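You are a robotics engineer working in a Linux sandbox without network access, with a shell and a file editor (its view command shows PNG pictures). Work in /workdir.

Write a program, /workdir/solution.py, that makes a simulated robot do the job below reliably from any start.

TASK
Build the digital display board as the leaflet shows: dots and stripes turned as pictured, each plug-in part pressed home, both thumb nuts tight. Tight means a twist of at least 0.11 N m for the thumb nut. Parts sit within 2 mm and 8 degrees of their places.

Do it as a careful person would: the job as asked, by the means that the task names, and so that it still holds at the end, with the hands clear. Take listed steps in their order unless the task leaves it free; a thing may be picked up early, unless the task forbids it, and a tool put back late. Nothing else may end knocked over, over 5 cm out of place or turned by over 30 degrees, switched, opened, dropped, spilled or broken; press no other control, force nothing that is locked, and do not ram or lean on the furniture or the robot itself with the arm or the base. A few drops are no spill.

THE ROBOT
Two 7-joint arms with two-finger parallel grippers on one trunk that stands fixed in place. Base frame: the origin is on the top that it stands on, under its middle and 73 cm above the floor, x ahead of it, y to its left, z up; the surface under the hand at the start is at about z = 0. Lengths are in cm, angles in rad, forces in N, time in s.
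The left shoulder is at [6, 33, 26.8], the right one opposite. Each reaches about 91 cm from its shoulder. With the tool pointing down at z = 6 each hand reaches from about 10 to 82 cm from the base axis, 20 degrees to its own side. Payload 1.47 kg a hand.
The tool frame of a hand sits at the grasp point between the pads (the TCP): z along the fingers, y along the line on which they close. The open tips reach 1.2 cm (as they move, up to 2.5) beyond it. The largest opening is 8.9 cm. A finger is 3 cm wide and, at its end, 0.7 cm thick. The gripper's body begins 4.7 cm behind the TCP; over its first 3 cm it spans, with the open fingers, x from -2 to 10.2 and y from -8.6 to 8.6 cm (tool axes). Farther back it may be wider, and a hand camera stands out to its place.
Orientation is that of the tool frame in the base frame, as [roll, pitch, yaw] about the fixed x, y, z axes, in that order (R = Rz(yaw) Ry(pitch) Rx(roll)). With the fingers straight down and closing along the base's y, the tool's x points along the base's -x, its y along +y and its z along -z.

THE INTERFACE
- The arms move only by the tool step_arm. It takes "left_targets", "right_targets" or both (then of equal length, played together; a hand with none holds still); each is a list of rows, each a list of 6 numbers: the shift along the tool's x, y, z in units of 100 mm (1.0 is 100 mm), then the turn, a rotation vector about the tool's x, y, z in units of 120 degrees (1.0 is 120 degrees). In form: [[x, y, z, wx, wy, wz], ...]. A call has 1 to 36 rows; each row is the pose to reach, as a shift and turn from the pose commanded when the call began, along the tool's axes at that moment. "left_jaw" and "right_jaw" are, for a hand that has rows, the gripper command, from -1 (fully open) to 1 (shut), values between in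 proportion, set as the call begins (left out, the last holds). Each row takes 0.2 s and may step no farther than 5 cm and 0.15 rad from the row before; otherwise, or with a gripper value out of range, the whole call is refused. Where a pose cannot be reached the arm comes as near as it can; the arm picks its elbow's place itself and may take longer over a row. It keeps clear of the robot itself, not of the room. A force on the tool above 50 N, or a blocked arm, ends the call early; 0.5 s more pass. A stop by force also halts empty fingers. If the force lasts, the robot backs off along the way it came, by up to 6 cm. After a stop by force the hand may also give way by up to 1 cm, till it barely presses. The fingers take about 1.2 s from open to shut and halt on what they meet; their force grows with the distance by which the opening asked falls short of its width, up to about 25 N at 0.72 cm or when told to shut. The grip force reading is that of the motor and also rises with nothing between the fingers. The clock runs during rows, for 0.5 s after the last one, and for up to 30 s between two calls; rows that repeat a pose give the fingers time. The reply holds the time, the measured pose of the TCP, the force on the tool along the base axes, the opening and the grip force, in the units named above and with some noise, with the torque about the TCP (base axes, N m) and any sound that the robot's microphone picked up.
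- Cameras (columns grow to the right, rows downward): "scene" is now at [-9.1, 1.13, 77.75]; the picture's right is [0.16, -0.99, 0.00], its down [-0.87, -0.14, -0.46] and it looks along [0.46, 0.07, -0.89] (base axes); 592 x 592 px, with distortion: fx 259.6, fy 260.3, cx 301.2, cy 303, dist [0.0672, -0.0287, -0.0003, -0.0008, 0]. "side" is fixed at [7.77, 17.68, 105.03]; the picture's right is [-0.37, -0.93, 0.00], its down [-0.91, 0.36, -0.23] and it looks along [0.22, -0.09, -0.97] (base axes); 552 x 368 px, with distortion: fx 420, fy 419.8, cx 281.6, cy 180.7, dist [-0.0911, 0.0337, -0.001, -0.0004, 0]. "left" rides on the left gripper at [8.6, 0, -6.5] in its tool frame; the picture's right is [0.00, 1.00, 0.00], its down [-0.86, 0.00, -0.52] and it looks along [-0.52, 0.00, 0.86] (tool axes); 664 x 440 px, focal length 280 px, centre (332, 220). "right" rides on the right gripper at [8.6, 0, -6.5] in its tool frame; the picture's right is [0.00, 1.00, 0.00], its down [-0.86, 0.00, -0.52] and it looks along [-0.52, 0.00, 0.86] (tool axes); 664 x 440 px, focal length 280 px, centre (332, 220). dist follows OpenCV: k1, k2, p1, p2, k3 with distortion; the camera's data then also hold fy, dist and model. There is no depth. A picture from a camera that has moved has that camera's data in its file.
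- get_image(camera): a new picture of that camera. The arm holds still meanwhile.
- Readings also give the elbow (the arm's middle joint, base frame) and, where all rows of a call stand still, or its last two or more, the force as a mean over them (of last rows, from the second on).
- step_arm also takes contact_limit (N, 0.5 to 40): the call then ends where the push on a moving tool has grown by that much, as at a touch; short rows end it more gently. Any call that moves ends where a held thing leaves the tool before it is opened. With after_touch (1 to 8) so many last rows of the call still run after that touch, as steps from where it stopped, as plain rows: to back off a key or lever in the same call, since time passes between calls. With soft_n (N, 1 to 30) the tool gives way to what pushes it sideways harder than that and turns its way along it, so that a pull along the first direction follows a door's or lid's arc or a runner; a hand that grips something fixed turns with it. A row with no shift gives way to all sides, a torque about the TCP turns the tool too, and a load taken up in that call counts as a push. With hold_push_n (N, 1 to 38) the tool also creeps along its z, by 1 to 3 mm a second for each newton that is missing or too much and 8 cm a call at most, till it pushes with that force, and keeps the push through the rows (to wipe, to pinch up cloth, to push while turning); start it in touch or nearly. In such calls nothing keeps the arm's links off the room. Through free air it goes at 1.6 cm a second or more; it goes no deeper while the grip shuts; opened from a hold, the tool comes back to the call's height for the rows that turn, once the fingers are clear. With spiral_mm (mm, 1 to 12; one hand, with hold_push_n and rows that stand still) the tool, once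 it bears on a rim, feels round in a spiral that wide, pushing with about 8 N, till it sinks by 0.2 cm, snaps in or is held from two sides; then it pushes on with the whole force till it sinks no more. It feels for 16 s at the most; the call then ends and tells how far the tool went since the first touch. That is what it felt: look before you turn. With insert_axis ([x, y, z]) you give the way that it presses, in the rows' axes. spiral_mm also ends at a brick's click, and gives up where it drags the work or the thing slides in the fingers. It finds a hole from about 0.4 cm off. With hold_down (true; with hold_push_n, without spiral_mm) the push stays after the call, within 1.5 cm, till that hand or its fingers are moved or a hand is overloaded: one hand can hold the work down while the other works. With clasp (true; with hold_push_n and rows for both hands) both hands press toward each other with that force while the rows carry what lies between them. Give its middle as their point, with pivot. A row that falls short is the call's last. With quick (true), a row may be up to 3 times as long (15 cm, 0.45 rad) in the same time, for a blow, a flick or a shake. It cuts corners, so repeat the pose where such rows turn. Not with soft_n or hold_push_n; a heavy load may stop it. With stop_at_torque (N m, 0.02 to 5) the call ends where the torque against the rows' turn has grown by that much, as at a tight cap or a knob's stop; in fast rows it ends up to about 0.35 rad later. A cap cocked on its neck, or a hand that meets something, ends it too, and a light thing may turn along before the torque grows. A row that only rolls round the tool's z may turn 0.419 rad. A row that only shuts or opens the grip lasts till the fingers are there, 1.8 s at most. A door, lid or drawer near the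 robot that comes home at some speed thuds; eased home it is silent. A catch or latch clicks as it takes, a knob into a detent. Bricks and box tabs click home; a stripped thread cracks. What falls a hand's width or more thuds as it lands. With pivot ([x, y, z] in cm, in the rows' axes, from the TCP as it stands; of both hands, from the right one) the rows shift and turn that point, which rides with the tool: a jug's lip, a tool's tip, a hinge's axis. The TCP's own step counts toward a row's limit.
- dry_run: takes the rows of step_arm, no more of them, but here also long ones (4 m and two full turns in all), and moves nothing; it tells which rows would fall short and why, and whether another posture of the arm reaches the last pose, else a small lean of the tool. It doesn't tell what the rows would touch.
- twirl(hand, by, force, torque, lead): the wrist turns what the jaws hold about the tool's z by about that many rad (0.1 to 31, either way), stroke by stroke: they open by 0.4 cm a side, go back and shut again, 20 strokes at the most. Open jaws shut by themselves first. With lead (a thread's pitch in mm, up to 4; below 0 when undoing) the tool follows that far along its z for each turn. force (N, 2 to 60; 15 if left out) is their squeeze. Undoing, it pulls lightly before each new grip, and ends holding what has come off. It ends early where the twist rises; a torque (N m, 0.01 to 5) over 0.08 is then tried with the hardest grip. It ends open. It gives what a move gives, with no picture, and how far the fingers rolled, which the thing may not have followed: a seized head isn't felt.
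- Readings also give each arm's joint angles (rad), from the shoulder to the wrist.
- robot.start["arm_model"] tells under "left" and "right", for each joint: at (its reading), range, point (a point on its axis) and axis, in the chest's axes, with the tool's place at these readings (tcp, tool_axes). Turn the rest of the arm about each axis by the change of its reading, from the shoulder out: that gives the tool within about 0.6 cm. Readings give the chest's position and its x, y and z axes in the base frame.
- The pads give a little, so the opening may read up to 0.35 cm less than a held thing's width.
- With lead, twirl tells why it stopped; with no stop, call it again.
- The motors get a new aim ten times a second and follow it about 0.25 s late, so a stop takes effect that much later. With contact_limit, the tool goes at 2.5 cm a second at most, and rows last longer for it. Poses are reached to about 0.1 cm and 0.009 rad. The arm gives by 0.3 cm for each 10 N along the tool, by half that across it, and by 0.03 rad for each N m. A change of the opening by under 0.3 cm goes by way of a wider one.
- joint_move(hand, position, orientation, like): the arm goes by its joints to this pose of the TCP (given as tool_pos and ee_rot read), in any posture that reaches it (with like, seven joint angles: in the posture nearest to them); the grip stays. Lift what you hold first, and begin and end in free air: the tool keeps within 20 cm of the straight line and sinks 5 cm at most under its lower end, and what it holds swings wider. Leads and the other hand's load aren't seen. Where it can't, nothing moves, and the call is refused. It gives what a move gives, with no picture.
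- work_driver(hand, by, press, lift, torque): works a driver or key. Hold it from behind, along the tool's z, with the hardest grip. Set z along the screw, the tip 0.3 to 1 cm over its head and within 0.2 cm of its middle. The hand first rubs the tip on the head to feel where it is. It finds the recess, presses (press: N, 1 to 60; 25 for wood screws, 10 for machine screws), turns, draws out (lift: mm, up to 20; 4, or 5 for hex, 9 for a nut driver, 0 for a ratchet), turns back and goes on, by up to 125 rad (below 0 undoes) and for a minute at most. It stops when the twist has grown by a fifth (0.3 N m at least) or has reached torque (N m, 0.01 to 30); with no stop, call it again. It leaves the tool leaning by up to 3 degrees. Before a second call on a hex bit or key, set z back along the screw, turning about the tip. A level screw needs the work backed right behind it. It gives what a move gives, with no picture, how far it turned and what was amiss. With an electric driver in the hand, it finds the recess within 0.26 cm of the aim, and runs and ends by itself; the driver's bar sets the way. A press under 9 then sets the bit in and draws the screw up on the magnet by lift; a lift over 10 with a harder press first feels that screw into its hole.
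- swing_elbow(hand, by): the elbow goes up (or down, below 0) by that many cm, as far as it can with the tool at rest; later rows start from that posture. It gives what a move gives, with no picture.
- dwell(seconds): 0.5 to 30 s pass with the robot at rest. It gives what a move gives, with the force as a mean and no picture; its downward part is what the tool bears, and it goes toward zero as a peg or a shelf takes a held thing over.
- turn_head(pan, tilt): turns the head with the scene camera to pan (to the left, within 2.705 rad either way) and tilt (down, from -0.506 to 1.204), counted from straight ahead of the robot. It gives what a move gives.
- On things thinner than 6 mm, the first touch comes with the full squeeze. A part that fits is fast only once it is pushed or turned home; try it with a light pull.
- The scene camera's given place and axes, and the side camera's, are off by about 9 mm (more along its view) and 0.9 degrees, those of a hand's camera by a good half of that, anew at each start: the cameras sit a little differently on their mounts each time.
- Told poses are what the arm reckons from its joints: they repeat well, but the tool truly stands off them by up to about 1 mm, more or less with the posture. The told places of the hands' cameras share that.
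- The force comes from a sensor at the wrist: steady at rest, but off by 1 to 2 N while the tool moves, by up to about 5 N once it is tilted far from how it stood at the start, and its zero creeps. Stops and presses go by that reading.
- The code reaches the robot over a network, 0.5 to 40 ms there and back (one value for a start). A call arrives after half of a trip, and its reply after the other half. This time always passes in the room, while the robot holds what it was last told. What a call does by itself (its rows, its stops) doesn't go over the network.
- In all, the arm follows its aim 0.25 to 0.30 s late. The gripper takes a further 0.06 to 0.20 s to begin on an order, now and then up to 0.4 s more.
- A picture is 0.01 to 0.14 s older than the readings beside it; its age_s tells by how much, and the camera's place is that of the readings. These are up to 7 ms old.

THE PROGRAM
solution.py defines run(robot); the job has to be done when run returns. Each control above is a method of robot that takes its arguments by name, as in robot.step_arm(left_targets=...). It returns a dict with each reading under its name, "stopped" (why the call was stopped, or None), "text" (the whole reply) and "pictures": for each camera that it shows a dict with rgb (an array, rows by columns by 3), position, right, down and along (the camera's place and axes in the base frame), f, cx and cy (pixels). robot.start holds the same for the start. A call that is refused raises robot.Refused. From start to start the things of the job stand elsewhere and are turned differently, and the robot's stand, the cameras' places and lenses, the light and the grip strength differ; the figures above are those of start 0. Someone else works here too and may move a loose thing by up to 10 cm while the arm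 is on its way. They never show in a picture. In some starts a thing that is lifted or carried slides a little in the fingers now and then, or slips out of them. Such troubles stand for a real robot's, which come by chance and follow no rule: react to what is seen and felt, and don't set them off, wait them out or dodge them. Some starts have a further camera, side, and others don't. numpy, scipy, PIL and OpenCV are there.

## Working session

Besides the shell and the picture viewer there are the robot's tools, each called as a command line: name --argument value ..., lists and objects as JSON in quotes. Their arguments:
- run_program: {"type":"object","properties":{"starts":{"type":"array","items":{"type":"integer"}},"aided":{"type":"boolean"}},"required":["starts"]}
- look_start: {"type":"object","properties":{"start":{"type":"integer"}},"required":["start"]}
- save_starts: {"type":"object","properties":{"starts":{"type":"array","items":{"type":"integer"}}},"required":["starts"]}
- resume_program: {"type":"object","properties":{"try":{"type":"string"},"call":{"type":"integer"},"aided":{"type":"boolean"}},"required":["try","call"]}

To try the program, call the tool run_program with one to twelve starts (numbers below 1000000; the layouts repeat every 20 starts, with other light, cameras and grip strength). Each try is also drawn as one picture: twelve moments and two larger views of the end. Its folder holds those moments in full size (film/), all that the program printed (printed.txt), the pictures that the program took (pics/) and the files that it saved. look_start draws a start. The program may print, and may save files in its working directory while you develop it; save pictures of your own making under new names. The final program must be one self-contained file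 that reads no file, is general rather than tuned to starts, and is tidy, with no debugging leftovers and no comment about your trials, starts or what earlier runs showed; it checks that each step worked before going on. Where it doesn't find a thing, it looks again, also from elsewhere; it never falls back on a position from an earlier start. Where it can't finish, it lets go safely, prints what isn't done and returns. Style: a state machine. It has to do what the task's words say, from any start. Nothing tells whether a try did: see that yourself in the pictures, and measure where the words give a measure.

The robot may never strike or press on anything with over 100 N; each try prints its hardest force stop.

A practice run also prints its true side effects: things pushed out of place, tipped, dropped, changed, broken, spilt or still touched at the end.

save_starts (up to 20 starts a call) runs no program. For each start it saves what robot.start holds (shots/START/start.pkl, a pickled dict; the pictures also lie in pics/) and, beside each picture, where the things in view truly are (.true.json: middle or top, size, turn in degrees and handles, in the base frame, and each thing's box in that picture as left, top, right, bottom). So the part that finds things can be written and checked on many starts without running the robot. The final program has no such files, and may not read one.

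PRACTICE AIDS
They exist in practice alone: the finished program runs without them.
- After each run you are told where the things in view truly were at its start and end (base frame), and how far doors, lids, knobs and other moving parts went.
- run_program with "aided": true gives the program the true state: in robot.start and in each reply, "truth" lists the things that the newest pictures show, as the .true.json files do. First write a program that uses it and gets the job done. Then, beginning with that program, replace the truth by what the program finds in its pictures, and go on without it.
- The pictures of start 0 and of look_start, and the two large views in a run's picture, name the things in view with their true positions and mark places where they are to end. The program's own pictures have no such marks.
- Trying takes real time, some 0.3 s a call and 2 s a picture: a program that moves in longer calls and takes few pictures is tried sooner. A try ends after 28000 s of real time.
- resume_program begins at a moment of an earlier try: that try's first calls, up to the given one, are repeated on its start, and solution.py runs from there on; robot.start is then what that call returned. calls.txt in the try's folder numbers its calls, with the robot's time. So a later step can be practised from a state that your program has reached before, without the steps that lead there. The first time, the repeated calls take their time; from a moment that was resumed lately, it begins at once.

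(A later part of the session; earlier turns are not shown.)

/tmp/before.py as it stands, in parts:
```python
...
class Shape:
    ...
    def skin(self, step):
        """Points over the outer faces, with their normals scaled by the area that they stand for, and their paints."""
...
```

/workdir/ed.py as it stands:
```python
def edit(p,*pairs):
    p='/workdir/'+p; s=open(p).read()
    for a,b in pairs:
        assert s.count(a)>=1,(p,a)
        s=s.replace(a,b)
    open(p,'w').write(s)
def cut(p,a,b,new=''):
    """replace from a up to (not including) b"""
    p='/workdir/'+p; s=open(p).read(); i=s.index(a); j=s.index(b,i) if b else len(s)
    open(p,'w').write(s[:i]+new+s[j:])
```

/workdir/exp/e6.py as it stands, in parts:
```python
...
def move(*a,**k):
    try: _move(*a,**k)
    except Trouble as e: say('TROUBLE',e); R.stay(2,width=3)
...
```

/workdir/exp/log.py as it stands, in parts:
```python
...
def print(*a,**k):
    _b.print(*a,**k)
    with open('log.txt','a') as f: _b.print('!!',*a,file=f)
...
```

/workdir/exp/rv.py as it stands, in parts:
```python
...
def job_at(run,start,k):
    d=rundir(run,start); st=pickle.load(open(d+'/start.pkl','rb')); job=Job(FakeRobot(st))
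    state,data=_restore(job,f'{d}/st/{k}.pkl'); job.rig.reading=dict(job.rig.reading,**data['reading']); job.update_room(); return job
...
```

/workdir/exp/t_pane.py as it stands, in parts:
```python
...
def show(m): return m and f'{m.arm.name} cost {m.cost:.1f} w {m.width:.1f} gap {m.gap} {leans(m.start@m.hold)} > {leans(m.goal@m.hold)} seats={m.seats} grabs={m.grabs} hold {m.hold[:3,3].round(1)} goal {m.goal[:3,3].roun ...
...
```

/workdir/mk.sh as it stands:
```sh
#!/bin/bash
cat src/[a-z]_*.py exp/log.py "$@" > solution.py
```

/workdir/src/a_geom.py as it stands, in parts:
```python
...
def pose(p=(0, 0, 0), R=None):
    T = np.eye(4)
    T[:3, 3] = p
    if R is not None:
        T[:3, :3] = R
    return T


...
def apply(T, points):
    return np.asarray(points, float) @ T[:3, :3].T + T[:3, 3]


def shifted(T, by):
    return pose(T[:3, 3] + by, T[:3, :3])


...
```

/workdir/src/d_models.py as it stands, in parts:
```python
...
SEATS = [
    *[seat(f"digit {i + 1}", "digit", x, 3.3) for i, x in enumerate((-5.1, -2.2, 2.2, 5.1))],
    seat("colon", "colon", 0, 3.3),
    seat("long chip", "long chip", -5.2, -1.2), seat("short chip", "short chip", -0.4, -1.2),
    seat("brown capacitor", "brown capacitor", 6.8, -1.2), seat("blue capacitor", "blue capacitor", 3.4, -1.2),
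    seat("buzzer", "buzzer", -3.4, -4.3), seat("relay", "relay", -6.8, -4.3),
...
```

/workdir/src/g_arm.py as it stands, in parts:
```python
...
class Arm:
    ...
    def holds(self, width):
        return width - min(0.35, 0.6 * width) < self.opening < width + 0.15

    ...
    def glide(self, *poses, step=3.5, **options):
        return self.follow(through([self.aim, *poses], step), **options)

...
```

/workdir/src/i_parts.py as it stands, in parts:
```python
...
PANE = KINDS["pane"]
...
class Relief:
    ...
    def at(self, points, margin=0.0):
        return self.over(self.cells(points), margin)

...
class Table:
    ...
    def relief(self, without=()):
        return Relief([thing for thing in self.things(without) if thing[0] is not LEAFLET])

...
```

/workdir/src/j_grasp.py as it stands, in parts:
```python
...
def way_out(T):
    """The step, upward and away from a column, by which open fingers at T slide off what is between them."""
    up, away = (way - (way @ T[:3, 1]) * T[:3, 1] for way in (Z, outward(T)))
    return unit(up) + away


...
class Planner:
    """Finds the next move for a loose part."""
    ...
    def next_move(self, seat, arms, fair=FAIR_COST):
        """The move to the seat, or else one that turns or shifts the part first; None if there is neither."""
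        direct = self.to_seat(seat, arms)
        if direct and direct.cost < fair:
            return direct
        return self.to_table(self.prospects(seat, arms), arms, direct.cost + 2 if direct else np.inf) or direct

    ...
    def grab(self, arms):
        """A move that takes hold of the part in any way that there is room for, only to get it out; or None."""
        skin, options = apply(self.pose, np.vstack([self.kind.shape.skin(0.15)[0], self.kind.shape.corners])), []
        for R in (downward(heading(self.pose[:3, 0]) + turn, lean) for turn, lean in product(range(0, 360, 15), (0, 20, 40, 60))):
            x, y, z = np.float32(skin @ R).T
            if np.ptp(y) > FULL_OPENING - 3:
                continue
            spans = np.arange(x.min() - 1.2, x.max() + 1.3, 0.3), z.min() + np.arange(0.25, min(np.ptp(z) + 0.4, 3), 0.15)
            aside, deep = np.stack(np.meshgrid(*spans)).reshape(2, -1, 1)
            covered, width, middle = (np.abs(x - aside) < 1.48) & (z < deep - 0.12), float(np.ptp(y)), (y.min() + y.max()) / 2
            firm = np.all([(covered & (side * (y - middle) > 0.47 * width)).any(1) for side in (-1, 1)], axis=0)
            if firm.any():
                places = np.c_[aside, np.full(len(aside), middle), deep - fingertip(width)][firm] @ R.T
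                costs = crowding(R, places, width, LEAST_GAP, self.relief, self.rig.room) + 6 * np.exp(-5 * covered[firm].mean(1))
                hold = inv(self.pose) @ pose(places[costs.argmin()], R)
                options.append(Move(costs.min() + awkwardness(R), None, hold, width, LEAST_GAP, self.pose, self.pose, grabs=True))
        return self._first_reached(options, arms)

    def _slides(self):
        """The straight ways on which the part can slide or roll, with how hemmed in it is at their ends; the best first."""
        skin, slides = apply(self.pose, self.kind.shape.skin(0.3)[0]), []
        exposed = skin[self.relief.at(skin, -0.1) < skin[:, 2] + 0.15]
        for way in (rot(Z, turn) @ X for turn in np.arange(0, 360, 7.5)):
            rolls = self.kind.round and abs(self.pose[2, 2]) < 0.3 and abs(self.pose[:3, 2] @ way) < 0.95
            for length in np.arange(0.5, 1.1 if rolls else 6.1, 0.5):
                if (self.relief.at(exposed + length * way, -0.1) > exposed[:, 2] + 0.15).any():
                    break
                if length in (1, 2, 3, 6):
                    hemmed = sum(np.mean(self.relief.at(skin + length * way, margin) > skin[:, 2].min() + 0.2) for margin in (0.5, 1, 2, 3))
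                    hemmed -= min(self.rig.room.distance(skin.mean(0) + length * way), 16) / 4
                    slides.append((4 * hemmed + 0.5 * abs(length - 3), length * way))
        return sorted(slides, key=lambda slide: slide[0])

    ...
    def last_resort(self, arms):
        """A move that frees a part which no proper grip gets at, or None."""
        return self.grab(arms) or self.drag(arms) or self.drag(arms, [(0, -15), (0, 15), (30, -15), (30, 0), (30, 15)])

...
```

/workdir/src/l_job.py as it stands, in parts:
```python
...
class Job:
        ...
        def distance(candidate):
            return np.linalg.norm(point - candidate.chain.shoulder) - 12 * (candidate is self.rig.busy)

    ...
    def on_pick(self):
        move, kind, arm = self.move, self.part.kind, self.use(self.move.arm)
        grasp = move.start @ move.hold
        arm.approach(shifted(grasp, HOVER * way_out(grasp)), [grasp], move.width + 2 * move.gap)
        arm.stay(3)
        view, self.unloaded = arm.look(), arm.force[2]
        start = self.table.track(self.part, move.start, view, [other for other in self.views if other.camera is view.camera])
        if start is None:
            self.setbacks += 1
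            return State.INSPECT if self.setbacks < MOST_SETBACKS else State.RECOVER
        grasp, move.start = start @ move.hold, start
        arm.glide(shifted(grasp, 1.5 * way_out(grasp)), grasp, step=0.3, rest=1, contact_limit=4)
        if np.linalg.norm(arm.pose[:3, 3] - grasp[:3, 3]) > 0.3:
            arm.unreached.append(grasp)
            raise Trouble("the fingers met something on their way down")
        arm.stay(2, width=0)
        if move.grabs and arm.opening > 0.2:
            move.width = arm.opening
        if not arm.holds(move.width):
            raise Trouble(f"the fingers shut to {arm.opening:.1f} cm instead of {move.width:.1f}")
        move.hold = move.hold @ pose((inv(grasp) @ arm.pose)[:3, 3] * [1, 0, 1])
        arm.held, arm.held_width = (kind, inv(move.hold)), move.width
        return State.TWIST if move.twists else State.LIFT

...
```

```bash
cd /workdir; for s in 6 11 8 15 12 2; do echo == $s; grep -E "PICK pane|^!!|review pane|UNLOAD|DRAG|track|push|spiral" runs/052_start$s/log.txt | sed -n '/review pane/,$p' | cut -c1-150; done
```

```text
== 6
  . review pane -> pane [ 38.76 -28.22   2.12] up 1.00 yaw -90 m 4.8 s 0.83 l 0 moved [-0.05 -0.01  0.  ]
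[21] call 120 PICK pane right cost 1.1 w 4.2 gap 0.45 90/0/0 > 90/0/0 seats=True at [ 38.8 -28.2   2. ]
  . track [-0.   -0.01  0.  ] m 4.7 s 0.91
!! drop 3 [0, -2.3, 1.0]
!! pane: the part slipped out of the fingers
  . review pane -> pane [ 36.32 -28.24   1.87] up 0.94 yaw 91 m 5.0 s 0.90 l 1 moved [-0.01  0.03 -0.23]
[32] call 153 PICK pane right cost 3.0 w 4.0 gap 0.15 91/-0/0 > 91/-0/0 seats=False at [ 36.4 -28.2   1.8]
  . track [ 0.01 -0.05  0.  ] m 5.2 s 0.93
!! pane: the part slipped out of the fingers
  . review pane -> pane [ 28.2  -43.79   0.12] up 1.00 yaw 145 m 2.3 s 0.90 l 0 moved [-0.01  0.    0.  ]
[42] call 181 PICK pane right cost 3.4 w 4.2 gap 0.45 -35/0/0 > 90/0/0 seats=True at [ 28.2 -43.8   0. ]
  . track [0.02 0.04 0.  ] m 2.2 s 0.90
!! drop 3 [-2, 5, 4]
!! pane: the part slipped out of the fingers
  . review pane -> pane [ 43.67 -26.32   0.12] up 1.00 yaw 90 m 2.5 s 0.91 l 0 moved [-0.01  0.02  0.  ]
[53] call 214 PICK pane right cost 5.4 w 1.3 gap 0.45 -176/0/0 > -30/0/0 seats=False at [ 47.5 -27.1  -0. ]
!! pane: the right arm finds no free way to [ 47.5 -27.1   7.4]
  . review pane -> pane [ 43.67 -26.32   0.12] up 1.00 yaw 90 m 2.5 s 0.90 l 0 moved [ 0. -0.  0.]
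[58] call 220 PICK pane right cost 5.4 w 1.3 gap 0.45 -142/0/0 > -30/0/0 seats=False at [ 47.5 -27.1   0. ]
  . track [0.06 0.05 0.  ] m 4.1 s 0.95
  . review pane -> pane [ 43.69 -26.28   0.12] up 1.00 yaw 90 m 2.2 s 0.86 l 0 moved [0.02 0.04 0.  ]
[64] call 237 PICK pane left cost 6.3 w 4.2 gap 0.15 90/0/0 > 90/0/0 seats=False at [ 43.7 -26.3   0. ]
  . track [ 0.07 -0.04  0.  ] m 2.0 s 0.90
!! pane: the fingers shut to 0.0 cm instead of 4.2
  . review pane -> pane [ 44.26 -26.42   0.12] up 1.00 yaw 90 m 1.8 s 0.88 l 0 moved [ 0.57 -0.14  0.  ]
[69] call 257 PICK pane left cost 6.4 w 4.2 gap 0.15 -90/0/-0 > -90/0/-0 seats=False at [ 44.3 -26.4   0. ]
  . track [ 0.05 -0.03  0.  ] m 0.6 s 0.90
[71] call 266 UNLOAD pane 
!! pane: the part slipped out of the fingers
  . review pane -> pane [ 44.16 -26.52   0.12] up 1.00 yaw 93 m 1.9 s 0.81 l 0 moved [-0.03 -0.    0.  ]
[80] call 293 PICK pane right cost 20.2 w 4.2 gap 0.22 -87/0/0 > 180/0/0 seats=False at [ 44.2 -26.5   0. ]
  . track [0.01 0.02 0.  ] m 1.9 s 0.91
!! pane: the fingers shut to 0.0 cm instead of 4.2
  . review pane -> pane [ 44.36 -26.5    0.12] up 1.00 yaw 93 m 2.2 s 0.92 l 0 moved [0.19 0.01 0.  ]
[85] call 307 PICK pane right cost 17.9 w 4.2 gap 0.22 93/0/0 > 180/0/0 seats=False at [ 44.4 -26.5   0. ]
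  . track [ 0.02 -0.05  0.  ] m 1.8 s 0.95
!! pane: the fingers met something on their way down
  . review pane -> pane [ 44.34 -26.53   0.12] up 1.00 yaw 93 m 2.0 s 0.80 l 0 moved [-0.02 -0.03  0.  ]
[90] call 320 PICK pane right cost 18.5 w 4.2 gap 0.22 -87/0/0 > -0/0/0 seats=False at [ 44.3 -26.5   0. ]
  . track [0.03 0.03 0.  ] m 1.7 s 0.92
!! pane: the fingers shut to 0.0 cm instead of 4.2
  . review pane -> pane [ 44.3  -26.48   0.12] up 1.00 yaw 93 m 1.9 s 0.89 l 0 moved [-0.04  0.05  0.  ]
[95] call 335 PICK pane right cost 18.6 w 4.2 gap 0.22 -87/0/0 > -0/0/0 seats=False at [ 44.3 -26.5   0. ]
  . track [0.   0.03 0.  ] m 1.7 s 0.91
!! pane: the fingers shut to 0.0 cm instead of 4.2
  . review pane -> pane [ 44.35 -26.49   0.12] up 1.00 yaw 93 m 2.2 s 0.82 l 0 moved [ 0.04 -0.01  0.  ]
[100] call 349 PICK pane right cost 17.9 w 4.2 gap 0.22 -87/0/0 > -0/0/0 seats=False at [ 44.3 -26.5   0. ]
  . track [0.   0.01 0.  ] m 1.6 s 0.90
!! pane: the fingers shut to 0.0 cm instead of 4.2
  . review pane -> pane [ 43.69 -26.48   0.12] up 1.00 yaw 92 m 2.2 s 0.79 l 0 moved [-0.66  0.01  0.  ]
[105] call 363 PICK pane left cost 6.4 w 4.2 gap 0.15 -88/0/0 > -88/0/0 seats=False at [ 43.7 -26.5   0. ]
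  . track [ 0.07 -0.03  0.  ] m 0.6 s 0.92
[107] call 373 UNLOAD pane 
!! pane: the part slipped out of the fingers
!! pane: the left arm did not get through: stopped in row 1 (left hand): the held thing left the tool; the commanded pose is now the measured one
  . review pane -> pane [14.27 -3.43  0.12] up 1.00 yaw 63 m 2.1 s 0.88 l 0 moved [-0.01 -0.02  0.  ]
[115] call 389 PICK pane left cost 13.3 w 4.2 gap 0.45 63/0/0 > -60/0/0 seats=False at [14.3 -3.4  0. ]
  . track [-0.02 -0.01  0.  ] m 2.0 s 0.83
!! pane: the fingers shut to 0.8 cm instead of 4.2
  . review pane -> pane [14.74 -3.82  0.12] up 1.00 yaw 63 m 1.7 s 0.76 l 0 moved [ 0.47 -0.39  0.  ]
[120] call 411 PICK pane left cost 10.5 w 4.2 gap 0.45 63/0/0 > 90/0/0 seats=True at [14.7 -3.8  0. ]
  . track [-0.02  0.01  0.  ] m 2.0 s 0.81
  . push -0.08 False
!! Not done: digit 1, digit 2, digit 3, digit 4, colon, long chip, short chip, brown capacitor, blue capacitor, buzzer, relay, fuse, cell, red cap, ye
cpu {'FIND_BOARD': 0, 'CALIBRATE': 7, 'SURVEY': 15, 'CHOOSE': 13, 'INSPECT': 14, 'PLAN': 27, 'PICK': 3, 'LIFT': 0, 'SEAT': 1, 'VERIFY': 0, 'RECOVER': 
== 11
  . review pane -> pane [ 38.78 -23.27   2.12] up 1.00 yaw -90 m 5.2 s 0.78 l 0 moved [-0.11 -0.08  0.  ]
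[32] call 149 PICK pane left cost 1.1 w 4.2 gap 0.45 90/0/0 > 90/0/0 seats=True at [ 38.8 -23.3   2. ]
  . track [0.03 0.01 0.  ] m 4.0 s 0.85
!! drop 3 [0, -2.3, 1.0]
!! pane: the part slipped out of the fingers
  . review pane -> pane [ 36.15 -23.24   1.79] up 0.96 yaw 89 m 4.9 s 0.74 l 1 moved [ 0.47  0.11 -1.35]
[43] call 197 PICK pane left cost 3.1 w 4.1 gap 0.15 89/0/-0 > 89/0/-0 seats=False at [ 36.2 -23.2   1.7]
  . track [-0.03 -0.05  0.  ] m 3.3 s 0.71
[45] call 204 UNLOAD pane 
  . review pane -> pane [ 20.57 -17.01   0.12] up 1.00 yaw 60 m 2.0 s 0.80 l 0 moved [-0.07 -0.1   0.  ]
[51] call 232 PICK pane left cost 3.9 w 4.2 gap 0.45 60/0/0 > 90/0/0 seats=True at [ 20.6 -17.    0. ]
  . track [0.01 0.02 0.  ] m 2.0 s 0.88
!! drop 3 [-2, 5, 4]
!! pane: the part slipped out of the fingers
  . review pane -> pane [ 43.92 -21.41   0.12] up 1.00 yaw 90 m 2.2 s 0.84 l 0 moved [-0.    0.01  0.  ]
[62] call 270 PICK pane left cost 6.3 w 4.2 gap 0.15 90/0/0 > 90/0/0 seats=False at [ 43.9 -21.4   0. ]
  . track [-0.08 -0.08  0.  ] m 1.6 s 0.91
[64] call 280 UNLOAD pane 
!! pane: the part slipped out of the fingers
  . review pane -> pane [ 44.3  -21.59   0.12] up 1.00 yaw 90 m 1.9 s 0.89 l 0 moved [ 0.04 -0.05  0.  ]
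[73] call 311 PICK pane right cost 6.4 w 4.2 gap 0.15 -90/0/0 > -90/0/0 seats=False at [ 44.3 -21.6   0. ]
  . track [0.03 0.01 0.  ] m 0.4 s 0.95
[75] call 318 UNLOAD pane 
!! pane: the part slipped out of the fingers
  . review pane -> pane [ 47.2  -10.86   0.64] up 1.00 yaw 123 m 4.7 s 0.74 l 1 moved [0.06 0.05 0.06]
[84] call 347 PICK pane left cost 2.4 w 4.2 gap 0.45 -57/-3/2 > -90/0/0 seats=True at [ 47.2 -10.9   0.5]
  . track [-0.04  0.04  0.  ] m 4.0 s 0.82
!! pane: the part slipped out of the fingers
  . review pane -> pane [43.46 -4.32  0.77] up 0.98 yaw 69 m 4.0 s 0.84 l 1 moved [ 0.02 -0.34 -0.06]
[95] call 385 PICK pane left cost 4.5 w 4.2 gap 0.45 -111/2/-10 > 90/0/0 seats=True at [43.5 -4.3  0.6]
  . track [0.   0.04 0.  ] m 4.2 s 0.87
  . push -0.02 False
!! Not done: digit 1, digit 2, digit 3, digit 4, colon, long chip, short chip, brown capacitor, blue capacitor, buzzer, relay, fuse, cell, red cap, ye
cpu {'FIND_BOARD': 0, 'CALIBRATE': 7, 'SURVEY': 17, 'CHOOSE': 7, 'INSPECT': 11, 'PLAN': 6, 'PICK': 2, 'LIFT': 0, 'SEAT': 1, 'VERIFY': 0, 'RECOVER': 3,
== 8
  . review pane -> pane [ 38.11 -27.49   2.12] up 1.00 yaw -91 m 4.8 s 0.76 l 0 moved [-0.05 -0.04  0.  ]
[21] call 122 PICK pane right cost 1.1 w 4.2 gap 0.45 89/0/0 > 90/0/0 seats=True at [ 38.1 -27.5   2. ]
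  . track [ 0.04 -0.    0.  ] m 4.6 s 0.89
!! drop 3 [0, -2.3, 1.0]
!! pane: the part slipped out of the fingers
  . review pane -> pane [ 35.53 -27.24   1.81] up 0.94 yaw -91 m 4.9 s 0.93 l 1 moved [-0.26  0.09 -0.31]
[32] call 155 PICK pane right cost 4.1 w 4.0 gap 0.15 89/20/-0 > 89/20/-0 seats=False at [ 35.6 -27.2   1.7]
  . track [ 0.01 -0.05  0.  ] m 5.0 s 0.73
!! pane: the part slipped out of the fingers
  . review pane -> pane [ 45.1  -44.36   0.12] up 1.00 yaw 59 m 2.2 s 0.85 l 0 moved [0.04 0.03 0.  ]
[42] call 190 PICK pane right cost 3.4 w 4.2 gap 0.45 -121/0/0 > 90/0/0 seats=True at [ 45.1 -44.4   0. ]
  . track [-0.02  0.02 -0.  ] m 2.2 s 0.93
!! drop 3 [-2, 5, 4]
!! pane: the part slipped out of the fingers
  . review pane -> pane [ 45.93 -44.71   0.12] up 1.00 yaw 60 m 2.3 s 0.88 l 0 moved [-0. -0.  0.]
[53] call 229 PICK pane right cost 3.4 w 4.2 gap 0.45 -120/0/0 > 90/0/0 seats=True at [ 45.9 -44.7   0. ]
  . track [-0.03  0.02  0.  ] m 2.3 s 0.92
  . push -0.03 False
!! Not done: digit 1, digit 2, digit 3, digit 4, colon, long chip, short chip, brown capacitor, blue capacitor, buzzer, relay, fuse, cell, red cap, ye
== 15
  . review pane -> pane [ 34.76 -34.91   2.12] up 1.00 yaw -89 m 3.2 s 0.53 l 0 moved [-0.07  0.1   0.  ]
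[21] call 150 PICK pane right cost 1.1 w 4.2 gap 0.45 91/0/0 > 90/0/0 seats=True at [ 34.8 -34.9   2. ]
  . track [ 0.02 -0.05  0.  ] m 4.1 s 0.69
!! drop 1 [0, -2.3, 1.0]
!! pane: the part slipped out of the fingers
  . review pane -> pane [ 32.08 -35.06   1.95] up 1.00 yaw 94 m 4.1 s 0.74 l 1 moved [ 0.04 -0.08  0.15]
[32] call 190 PICK pane right cost 1.1 w 4.2 gap 0.45 -86/0/-3 > -90/0/0 seats=True at [ 32.1 -35.1   1.8]
  . track [-0.05  0.    0.  ] m 5.2 s 0.81
!! drop 1 [-7, 4, 4]
!! pane: the part slipped out of the fingers
  . review pane -> pane [ 39.05 -27.71   0.12] up 1.00 yaw 90 m 4.4 s 0.43 l 0 moved [0.05 0.04 0.  ]
[43] call 225 PICK pane left cost 4.9 w 4.2 gap 0.15 90/0/0 > 90/0/0 seats=False at [ 39.  -27.7   0. ]
  . track [0.04 0.22 0.  ] m 1.9 s 0.58
!! pane: the part slipped out of the fingers
  . review pane -> pane [23.12 31.23  0.12] up 1.00 yaw 34 m 1.6 s 0.63 l 0 moved [0.06 0.08 0.  ]
[53] call 265 PICK pane left cost 6.2 w 4.2 gap 0.15 -146/20/0 > -146/20/0 seats=False at [23.1 31.2  0. ]
  . track [-0.07 -0.03  0.  ] m 1.8 s 0.81
[55] call 281 UNLOAD pane 
  . review pane -> pane [40.2   0.94  0.12] up 1.00 yaw 90 m 1.7 s 0.64 l 0 moved [-0.05 -0.02  0.  ]
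[61] call 295 PICK pane left cost 4.2 w 4.2 gap 0.45 -90/0/0 > 90/0/0 seats=True at [40.2  0.9  0. ]
  . track [0.02 0.03 0.  ] m 1.1 s 0.78
  . push -0.06 False
!! Not done: digit 1, digit 2, digit 3, digit 4, colon, long chip, short chip, brown capacitor, blue capacitor, buzzer, relay, fuse, cell, red cap, ye
cpu {'FIND_BOARD': 0, 'CALIBRATE': 8, 'SURVEY': 23, 'CHOOSE': 12, 'INSPECT': 7, 'PLAN': 10, 'PICK': 1, 'LIFT': 0, 'SEAT': 1, 'VERIFY': 0, 'RECOVER': 3
== 12
  . review pane -> pane [ 27.12 -31.3    2.13] up 1.00 yaw -94 m 5.0 s 0.90 l 0 moved [0.02 0.03 0.  ]
[21] call 130 PICK pane right cost 2.2 w 4.2 gap 0.45 -94/7/0 > 90/7/0 seats=True at [ 27.1 -31.3   2. ]
  . track [ 0.03 -0.02  0.  ] m 5.1 s 0.91
  . push -0.08 False
!! Not done: digit 1, digit 2, digit 3, digit 4, colon, long chip, short chip, brown capacitor, blue capacitor, buzzer, relay, fuse, cell, red cap, ye
== 2
  . review pane -> pane [ 28.81 -33.29   2.12] up 1.00 yaw -90 m 4.8 s 0.73 l 0 moved [-0.   -0.01  0.  ]
[61] call 375 PICK pane right cost 1.7 w 4.2 gap 0.45 90/0/0 > 90/0/0 seats=True at [ 28.8 -33.3   2. ]
  . track [0.01 0.02 0.  ] m 4.0 s 0.85
!! drop 2 [0, -2.3, 1.0]
  . push -0.06 False
!! Not done: digit 1, digit 2, digit 3, digit 4, colon, long chip, short chip, brown capacitor, blue capacitor, buzzer, relay, fuse, cell, red cap, ye
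```

```bash
cd /workdir && L=runs/052_start6/log.txt; for k in 42 64 69 80 85 90 95 105 115 120; do awk -v k="[$k]" 'index($0,k)==1{p=1;print;next} p&&/^\[/{n++; if(n>=2||/RECOVER/)exit} p' $L | grep -v " jo \| pic " | cut -c1-170 | tail -n 6; echo; done; L=runs/052_start11/log.txt; for k in 62 73; do awk -v k="[$k]" 'index($0,k)==1{p=1;print;next} p&&/^\[/{n++; if(n>=3||/RECOVER/)exit} p' $L | grep -v " jo \| pic " | cut -c1-170 | tail -n 9; echo; done; grep -n "def fingertip" -A 5 src/*.py; sed -n 113,117p src/d_models.py
```

```text
   #184 330 st r3  p=[28.24,-43.81,4.54] F=[0.5,-0.1,0.2] w=5.09   
  . track [0.02 0.04 0.  ] m 2.2 s 0.90
   #186 332 st r10 lim=4 p=[28.14,-43.83,2.4] F=[0.5,-0.3,0.2] w=5.09   
   #187 334 st r2 jaw=1.0 p=[28.2,-43.82,2.41] F=[0.6,-0.3,0.2] w=4.22   
[43] call 187 LIFT pane 
   #188 336 st r7  p=[28.17,-43.83,4.91] F=[0.4,-0.1,-0.5] w=4.22   

   #241 447 st l7 lim=6 p=[43.76,-16.39,4.58] F=[0.2,-0.3,0.2] w=4.48   
   #242 448 st l3  p=[43.76,-16.39,4.57] F=[0.1,-0.3,0.1] w=4.48   
  . track [ 0.07 -0.04  0.  ] m 2.0 s 0.90
   #244 450 st l10 lim=4 p=[43.73,-16.55,2.36] F=[0.3,-0.1,0.3] w=4.48   
   #245 453 st l2 jaw=1.0 p=[43.72,-16.67,2.64] F=[-0.2,0.2,5.6] w=0.0   
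!! pane: the fingers shut to 0.0 cm instead of 4.2

   #262 483 st l3  p=[44.25,-16.39,4.52] F=[0.4,-0.1,0.0] w=4.52   
  . track [ 0.05 -0.03  0.  ] m 0.6 s 0.90
   #264 486 st l10 lim=4 p=[44.32,-16.47,2.34] F=[0.7,0.0,0.4] w=4.52   
   #265 488 st l2 jaw=1.0 p=[44.35,-16.47,2.4] F=[0.3,0.3,0.4] w=4.22   
[70] call 265 LIFT pane 
   #266 489 st l7  p=[44.4,-16.48,4.84] F=[0.3,-0.2,0.0] w=4.22   

   #295 553 st r7 lim=6 p=[44.52,-34.58,4.55] F=[0.5,0.1,-0.1] w=4.6   
   #296 554 st r3  p=[44.53,-34.57,4.56] F=[0.6,0.1,-0.2] w=4.6   
  . track [0.01 0.02 0.  ] m 1.9 s 0.91
   #298 557 st r10 lim=4 p=[44.69,-34.43,2.55] F=[0.6,0.0,-0.1] w=4.6 row 10: touch  
   #299 559 st r2 jaw=1.0 p=[44.71,-34.41,2.68] F=[0.3,0.0,3.4] w=0.0   
!! pane: the fingers shut to 0.0 cm instead of 4.2

   #308 580 st r21 jaw=-0.04 p=[44.45,-28.7,7.25] F=[0.6,0.3,-0.1] w=4.6   
   #309 582 st r7 lim=6 p=[44.5,-28.68,4.58] F=[0.6,0.1,0.0] w=4.6   
   #310 583 st r3  p=[44.5,-28.68,4.58] F=[0.5,0.1,-0.2] w=4.6   
  . track [ 0.02 -0.05  0.  ] m 1.8 s 0.95
   #312 585 st r10 lim=4 p=[44.41,-28.65,3.07] F=[0.7,0.0,-0.4] w=4.6 row 8: touch  
!! pane: the fingers met something on their way down

   #323 605 st r7 lim=6 p=[44.5,-29.42,4.48] F=[0.6,0.0,-0.2] w=4.64   
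   #324 606 st r3  p=[44.51,-29.42,4.5] F=[0.8,0.2,-0.1] w=4.64   
  . track [0.03 0.03 0.  ] m 1.7 s 0.92
   #326 609 st r10 lim=4 p=[44.53,-29.23,2.51] F=[0.5,0.1,0.5] w=4.64 row 10: touch  SWING 0.08 [0.39, 0.16, -0.28, 2.55, 0.1, 0.45, 1.54] -> [0.473, 0.164, -0.358, 2.548
   #327 612 st r2 jaw=1.0 p=[44.58,-29.19,2.67] F=[0.4,-0.2,3.7] w=0.0   
!! pane: the fingers shut to 0.0 cm instead of 4.2

   #337 630 st r7 lim=6 p=[44.5,-29.55,4.61] F=[0.7,0.3,-0.1] w=4.6   
   #338 631 st r3  p=[44.49,-29.56,4.6] F=[0.6,0.3,-0.1] w=4.6   
  . track [0.   0.03 0.  ] m 1.7 s 0.91
   #340 634 st r10 lim=4 p=[44.5,-29.64,2.54] F=[0.5,0.0,0.4] w=4.6 row 10: touch  
   #341 636 st r2 jaw=1.0 p=[44.57,-29.63,2.68] F=[0.3,-0.1,4.0] w=0.0   
!! pane: the fingers shut to 0.0 cm instead of 4.2

   #369 684 st l3  p=[43.44,-16.35,4.43] F=[0.8,-0.1,0.4] w=4.48   
  . track [ 0.07 -0.03  0.  ] m 0.6 s 0.92
   #371 688 st l10 lim=4 p=[43.43,-16.54,2.33] F=[0.2,-1.0,2.4] w=4.48   
   #372 689 st l2 jaw=1.0 p=[43.46,-16.52,2.38] F=[-0.1,0.1,3.4] w=4.22   
[106] call 372 LIFT pane 
   #373 691 st l7  p=[43.37,-16.51,4.71] F=[0.1,-0.2,0.3] w=4.22   

   #398 741 st l14 lim=6 p=[15.75,-0.59,4.55] F=[0.3,-0.4,0.5] w=5.09   
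   #399 742 st l3  p=[15.75,-0.59,4.56] F=[0.4,-0.2,0.5] w=5.09   
  . track [-0.02 -0.01  0.  ] m 2.0 s 0.83
   #401 745 st l10 lim=4 p=[15.75,-0.64,2.4] F=[0.5,-0.7,0.7] w=5.09   
   #402 747 st l2 jaw=1.0 p=[15.77,-0.72,2.74] F=[-0.7,1.8,11.4] w=0.8   
!! pane: the fingers shut to 0.8 cm instead of 4.2

   #415 779 st l3  p=[15.78,-1.84,4.61] F=[0.5,-0.5,0.3] w=5.05   
  . track [-0.02  0.01  0.  ] m 2.0 s 0.81
   #417 782 st l10 lim=4 p=[15.75,-1.86,2.3] F=[0.7,-0.4,0.1] w=5.05   
   #418 784 st l2 jaw=1.0 p=[15.8,-1.91,2.4] F=[0.4,0.3,3.8] w=4.22   
[121] call 418 LIFT pane 
   #419 786 st l6  p=[15.76,-1.84,4.82] F=[0.3,-0.3,0.3] w=4.22   

   #276 525 st l3  p=[43.97,-11.63,4.57] F=[0.5,-0.2,0.9] w=4.48   
  . track [-0.08 -0.08  0.  ] m 1.6 s 0.91
   #278 528 st l10 lim=4 p=[43.94,-11.7,2.39] F=[0.2,-0.2,2.1] w=4.48   
   #279 530 st l2 jaw=1.0 p=[43.95,-11.71,2.44] F=[0.5,0.0,3.8] w=4.2   
[63] call 279 LIFT pane 
   #280 532 st l6  p=[43.88,-11.68,4.82] F=[0.6,-0.2,0.6] w=4.2   
[64] call 280 UNLOAD pane 
   #281 537 st l2  p=[43.84,-11.63,4.77] F=[0.6,0.1,-0.9] w=0.0 row 1: the held thing left the tool  
!! pane: the part slipped out of the fingers

   #314 600 st r3  p=[44.32,-11.56,4.5] F=[0.2,-0.3,-0.1] w=4.52   
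  . track [0.03 0.01 0.  ] m 0.4 s 0.95
   #316 602 st r10 lim=4 p=[44.44,-11.55,2.39] F=[0.2,-0.3,1.4] w=4.52   
   #317 604 st r2 jaw=1.0 p=[44.46,-11.54,2.44] F=[0.8,-0.9,2.4] w=4.2   
[74] call 317 LIFT pane 
   #318 606 st r6  p=[44.46,-11.59,4.79] F=[0.4,-0.5,-0.5] w=4.2   
[75] call 318 UNLOAD pane 
   #319 616 st r23  p=[39.64,-5.13,11.48] F=[0.0,0.4,0.3] w=0.04 row 13: the held thing left the tool  
!! pane: the part slipped out of the fingers

src/d_models.py:247:def fingertip(opening):
src/d_models.py-248-    """How far the fingers reach beyond the TCP."""
src/d_models.py-249-    return np.sqrt(5.5 ** 2 - (opening / 2 - 0.9) ** 2) - 3.03
src/d_models.py-250-
src/d_models.py-251-
src/d_models.py-252-def finger_ends(opening, inset=(0, 0, 0)):
def pane():
    outline = [(i * x, j * y) for i, j in ((1, 1), (-1, 1), (-1, -1), (1, -1)) for x, y in ((8.8, 1.85), (8.55, 2.1))[::i * j]]
    holes = [dot(x, 0, 0.48, 0.25, "hole") for x in (-7.9, 7.9)]
    return Kind("pane", (17.6, 4.2, 0.25), [prism(outline, 0, 0.25, "glass"), *holes], spins=2, flips=True)
```

```bash
cd /workdir && cat > /tmp/e.py <<'EOF'
import sys; sys.path.insert(0,'/workdir')
from ed import *
edit('src/j_grasp.py',('''        skin, options = apply(self.pose, np.vstack([self.kind.shape.skin(0.15)[0], self.kind.shape.corners])), []
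''','''        skin, options = apply(self.pose, np.vstack([self.kind.shape.skin(0.15)[0], self.kind.shape.corners])), []
        beyond = -1.2 if self.kind is PANE else 1.2  # how far off the part's end the pads may be; the pane would drop out of a mere nip
'''),('np.arange(x.min() - 1.2, x.max() + 1.3, 0.3)','np.arange(x.min() - beyond, x.max() + beyond + 0.1, 0.3)'))
edit('src/l_job.py',('''        arm.glide(shifted(grasp, 1.5 * way_out(grasp)), grasp, step=0.3, rest=1, contact_limit=4)
''','''        touched = arm.glide(shifted(grasp, 1.5 * way_out(grasp)), grasp, step=0.3, rest=1, contact_limit=4)
'''),('''        if not arm.holds(move.width):
            raise''','''        if not arm.holds(move.width):
            arm.unreached += [grasp] * bool(touched)
            raise'''))
EOF
./py /tmp/e.py; grep -n "PLAN pane\|INSPECT pane" runs/052_start11/log.txt runs/052_start6/log.txt runs/052_start15/log.txt | head -40 | tr '\n' ';'; echo; cat > exp/t_pane3.py <<'EOF'
from t_pane import *
for s,k in ((11,61),(11,72),(6,63),(6,79),(15,42),(15,52),(8,31),(6,31)):
    job=job_at(52,s,k); part=job.part; t=time.process_time(); pl=Planner(job.rig,job.table,part); print(s,k,part.pose[:3,3].round(1),'next',show(pl.next_move(job.seat,job.arms))); print('    last',show(pl.last_resort(job.arms)),round(time.process_time()-t,1))
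EOF
./py exp/t_pane3.py
```

```text
runs/052_start11/log.txt:189:[30] call 145 INSPECT pane ;runs/052_start11/log.txt:195:[31] call 149 PLAN pane ;runs/052_start11/log.txt:249:[41] call 190 INSPECT pane ;runs/052_start11/log.txt:258:[42] call 197 PLAN pane ;runs/052_start11/log.txt:291:[49] call 222 INSPECT pane ;runs/052_start11/log.txt:303:[50] call 232 PLAN pane ;runs/052_start11/log.txt:348:[60] call 264 INSPECT pane ;runs/052_start11/log.txt:356:[61] call 270 PLAN pane ;runs/052_start11/log.txt:405:[71] call 307 INSPECT pane ;runs/052_start11/log.txt:411:[72] call 311 PLAN pane ;runs/052_start11/log.txt:455:[82] call 343 INSPECT pane ;runs/052_start11/log.txt:461:[83] call 347 PLAN pane ;runs/052_start11/log.txt:503:[93] call 377 INSPECT pane ;runs/052_start11/log.txt:514:[94] call 385 PLAN pane ;runs/052_start6/log.txt:142:[19] call 112 INSPECT pane ;runs/052_start6/log.txt:152:[20] call 120 PLAN pane ;runs/052_start6/log.txt:194:[30] call 149 INSPECT pane ;runs/052_start6/log.txt:200:[31] call 153 PLAN pane ;runs/052_start6/log.txt:235:[40] call 177 INSPECT pane ;runs/052_start6/log.txt:241:[41] call 181 PLAN pane ;runs/052_start6/log.txt:283:[51] call 210 INSPECT pane ;runs/052_start6/log.txt:290:[52] call 214 PLAN pane ;runs/052_start6/log.txt:297:[56] call 216 INSPECT pane ;runs/052_start6/log.txt:304:[57] call 220 PLAN pane ;runs/052_start6/log.txt:323:[62] call 233 INSPECT pane ;runs/052_start6/log.txt:329:[63] call 237 PLAN pane ;runs/052_start6/log.txt:347:[67] call 249 INSPECT pane ;runs/052_start6/log.txt:357:[68] call 257 PLAN pane ;runs/052_start6/log.txt:401:[78] call 289 INSPECT pane ;runs/052_start6/log.txt:407:[79] call 293 PLAN pane ;runs/052_start6/log.txt:423:[83] call 303 INSPECT pane ;runs/052_start6/log.txt:429:[84] call 307 PLAN pane ;runs/052_start6/log.txt:444:[88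] call 316 INSPECT pane ;runs/052_start6/log.txt:450:[89] call 320 PLAN pane ;runs/052_start6/log.txt:467:[93] call 331 INSPECT pane ;runs/052_start6/log.txt:473:[94] call 335 PLAN pane ;runs/052_start6/log.txt:489:[98] call 345 INSPECT pane ;runs/052_start6/log.txt:495:[99] call 349 PLAN pane ;runs/052_start6/log.txt:511:[103] call 359 INSPECT pane ;runs/052_start6/log.txt:517:[104] call 363 PLAN pane ;
11 61 [ 43.9 -21.4   0. ] next None
    last right cost -6.8 w 0.0 gap 0 0/0/0 > 0/0/0 seats=False grabs=False hold [0.  0.  2.6] goal [ 49.1 -24.4   0. ] 90 1.8
11 72 [ 44.3 -21.6   0. ] next None
    last right cost -7.1 w 0.0 gap 0 -0/0/0 > -0/0/0 seats=False grabs=False hold [0.  0.  2.6] goal [ 49.5 -24.6   0. ] 90 1.6
6 63 [ 43.7 -26.3   0. ] next None
    last right cost -7.3 w 0.0 gap 0 0/0/0 > 0/0/0 seats=False grabs=False hold [-0.   0.   2.6] goal [ 47.9 -30.5   0. ] 90 1.7
6 79 [ 44.2 -26.5   0. ] next right cost 20.2 w 4.2 gap 0.22 -87/0/0 > 180/0/0 seats=False grabs=False hold [ 8.  -0.   2.4] goal [ 38.5 -44.    0. ] 180
    last right cost 5.6 w 4.2 gap 0.15 -87/0/0 > -87/0/0 seats=False grabs=True hold [-7.1 -0.   2.3] goal [ 44.2 -26.5   0. ] 93 2.7
15 42 [ 39.  -27.7   0. ] next None
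    last left cost 5.1 w 4.2 gap 0.15 -90/0/0 > -90/0/0 seats=False grabs=True hold [ 7.6 -0.   2.3] goal [ 39.  -27.7   0. ] 90 2.2
15 52 [23.1 31.2  0. ] next None
    last left cost 6.2 w 4.2 gap 0.15 -146/20/0 > -146/20/0 seats=False grabs=True hold [ 3.4 -0.   2.8] goal [23.1 31.2  0. ] 34 1.2
8 31 [ 35.6 -27.2   1.7] next None
    last right cost 4.1 w 4.0 gap 0.15 89/20/-0 > 89/20/-0 seats=False grabs=True hold [3.7 0.7 2. ] goal [ 35.6 -27.2   1.7] -91 0.3
6 31 [ 36.4 -28.2   1.8] next None
    last right cost 3.0 w 4.0 gap 0.15 91/-0/0 > 91/-0/0 seats=False grabs=True hold [-2.8 -0.5  1.6] goal [ 36.4 -28.2   1.8] 91 0.3
```

```bash
cd /workdir && cat > /tmp/e.py <<'EOF'
import sys; sys.path.insert(0,'/workdir')
from ed import *
edit('src/j_grasp.py',('''        exposed = skin[self.relief.at(skin, -0.1) < skin[:, 2] + 0.15]
''','''        exposed = skin[self.relief.at(skin, -0.1) < skin[:, 2] + 0.15]
        least_gap = min(0.5, self.rig.room.distance(skin).min() - 0.05)
'''),('''                if (self.relief.at(exposed + length * way, -0.1) > exposed[:, 2] + 0.15).any():
                    break
''','''                if ((self.relief.at(exposed + length * way, -0.1) > exposed[:, 2] + 0.15).any()
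                        or self.rig.room.distance(skin + length * way).min() < least_gap):
                    break
'''))
EOF
./py /tmp/e.py; ./py exp/t_pane3.py 2>&1 | head -6; cat > exp/pane_r.py <<'EOF'
first=('left spacer','right spacer','pane'); SEATS[:]=[x for x in SEATS if x.label in first]+[x for x in SEATS if x.label not in first]
RESUME=[('/workdir/runs/052_start11/st/61.pkl','pane')]
EOF
./mk.sh exp/pane_r.py; sed -n 268,272p runs/052_start11/calls.txt; sed -n 350,360p runs/052_start11/log.txt | cut -c1-120
```

```text
11 61 [ 43.9 -21.4   0. ] next None
    last right cost -6.8 w 0.0 gap 0 0/0/0 > 0/0/0 seats=False grabs=False hold [0.  0.  2.6] goal [ 49.1 -24.4   0. ] 90 2.1
11 72 [ 44.3 -21.6   0. ] next None
    last right cost -7.1 w 0.0 gap 0 -0/0/0 > -0/0/0 seats=False grabs=False hold [0.  0.  2.6] goal [ 49.5 -24.6   0. ] 90 2.1
6 63 [ 43.7 -26.3   0. ] next None
    last right cost -7.3 w 0.0 gap 0 0/0/0 > 0/0/0 seats=False grabs=False hold [-0.   0.   2.6] goal [ 47.9 -30.5   0. ] 90 2.0
268 511.9 s get_image
269 513.3 s step_arm
270 513.3 s get_image
271 515.4 s step_arm
272 516.6 s joint_move
   #266 509 jo r0 dq=0.07 p=[41.38,-14.79,10.94] F=[0.0,-0.4,0.3] w=0.0   
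   #267 512 st r4 jaw=-1.0 p=[41.39,-14.78,7.32] F=[0.4,-0.1,0.1] w=8.84   
   #268 pic 56 right e=[-0.   -0.01  0.02] [ 1  2 -1]
   #269 513 st r4  p=[36.93,-22.55,7.24] F=[0.1,-0.3,0.1] w=8.84   
   #270 pic 57 right e=[ 0.04  0.01 -0.06] [ 2  1 -1]
  . review pane -> pane [ 43.92 -21.41   0.12] up 1.00 yaw 90 m 2.2 s 0.84 l 0 moved [-0.    0.01  0.  ]
[61] call 270 PLAN pane 
[62] call 270 PICK pane left cost 6.3 w 4.2 gap 0.15 90/0/0 > 90/0/0 seats=False at [ 43.9 -21.4   0. ]
   #271 515 st r2  p=[36.87,-22.55,11.08] F=[0.0,-0.1,0.1] w=8.84   
   #272 517 jo r0 dq=0.00 p=[36.35,-33.66,18.9] F=[0.1,-0.1,0.2] w=8.84   
   #273 518 jo r0 dq=0.02 p=[29.97,-42.06,25.95] F=[-0.2,-0.1,-0.1] w=8.84   
```

resume_program --try "052_start11" --call 270 --aided true

```text
start 11: the program ran to its end; ended at 790 s after 153 calls; force stops 1, the hardest at 50 N; side effects: none; picture: runs/053_start11/film.png
truly, at the start (base frame, cm): coin cell middle [29.8, -28.6, 2.0], turned -90.0 degrees; white spacer middle [38.6, -36.2, 0.9], turned -125.0 degrees; white spacer middle [48.0, -19.4, 0.9], turned -173.0 degrees; red window pane middle [38.8, -23.3, 2.1], turned -90.0 degrees; digit module middle [21.6, 31.5, 0.7], turned -99.0 degrees; digit module middle [25.1, 37.7, 0.7], turned 6.0 degrees; digit module middle [23.1, 0.3, 0.7], turned 47.0 degrees; digit module middle [43.2, 16.2, 0.7], turned -13.0 degrees; colon module middle [24.0, 10.1, 0.7], turned -125.0 degrees; long chip middle [14.7, 20.8, 0.5], turned 81.0 degrees; short chip middle [43.4, 24.6, 0.5], turned 99.0 degrees; blue capacitor middle [37.3, 33.9, 2.5], turned 83.0 degrees; brown capacitor middle [30.5, 27.7, 1.9], turned 165.0 degrees; orange relay middle [43.4, 31.7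, 1.0], turned 110.0 degrees; buzzer module middle [42.8, 41.4, 0.8], turned 109.0 degrees; white fuse middle [29.7, -23.7, 2.0], turned -90.0 degrees
truly, at the end (base frame, cm): coin cell middle [29.8, -28.6, 2.0], turned -90.0 degrees; white spacer middle [36.4, 10.2, 2.4], turned 64.0 degrees; white spacer middle [36.3, -5.7, 2.4], turned 134.0 degrees; red window pane middle [36.4, 2.1, 3.4], turned 90.0 degrees; digit module middle [21.6, 31.5, 0.7], turned -99.0 degrees; digit module middle [25.1, 37.7, 0.7], turned 6.0 degrees; digit module middle [23.1, 0.3, 0.7], turned 47.0 degrees; digit module middle [43.2, 16.2, 0.7], turned -13.0 degrees; colon module middle [24.0, 10.1, 0.7], turned -125.0 degrees; long chip middle [14.7, 20.8, 0.5], turned 81.0 degrees; short chip middle [43.4, 24.6, 0.5], turned 99.0 degrees; blue capacitor middle [37.3, 33.9, 2.5], turned 83.0 degrees; brown capacitor middle [30.5, 27.7, 1.9], turned 165.0 degrees; orange relay middle [43.4, 31.7, 1.0], turned 110.0 degrees; buzzer module middle [42.8, 41.4, 0.8], turned 109.0 degrees; white fuse middle [29.7, -23.7, 2.0], turned -90.0 degrees
pane: the part slipped out of the fingers
pane: the part slipped out of the fingers
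pane: the fingers shut to 2.1 cm instead of 4.2
pane: the fingers shut to 0.0 cm instead of 4.2
t 789.9 pics 25 cpu 23 MB 276
```

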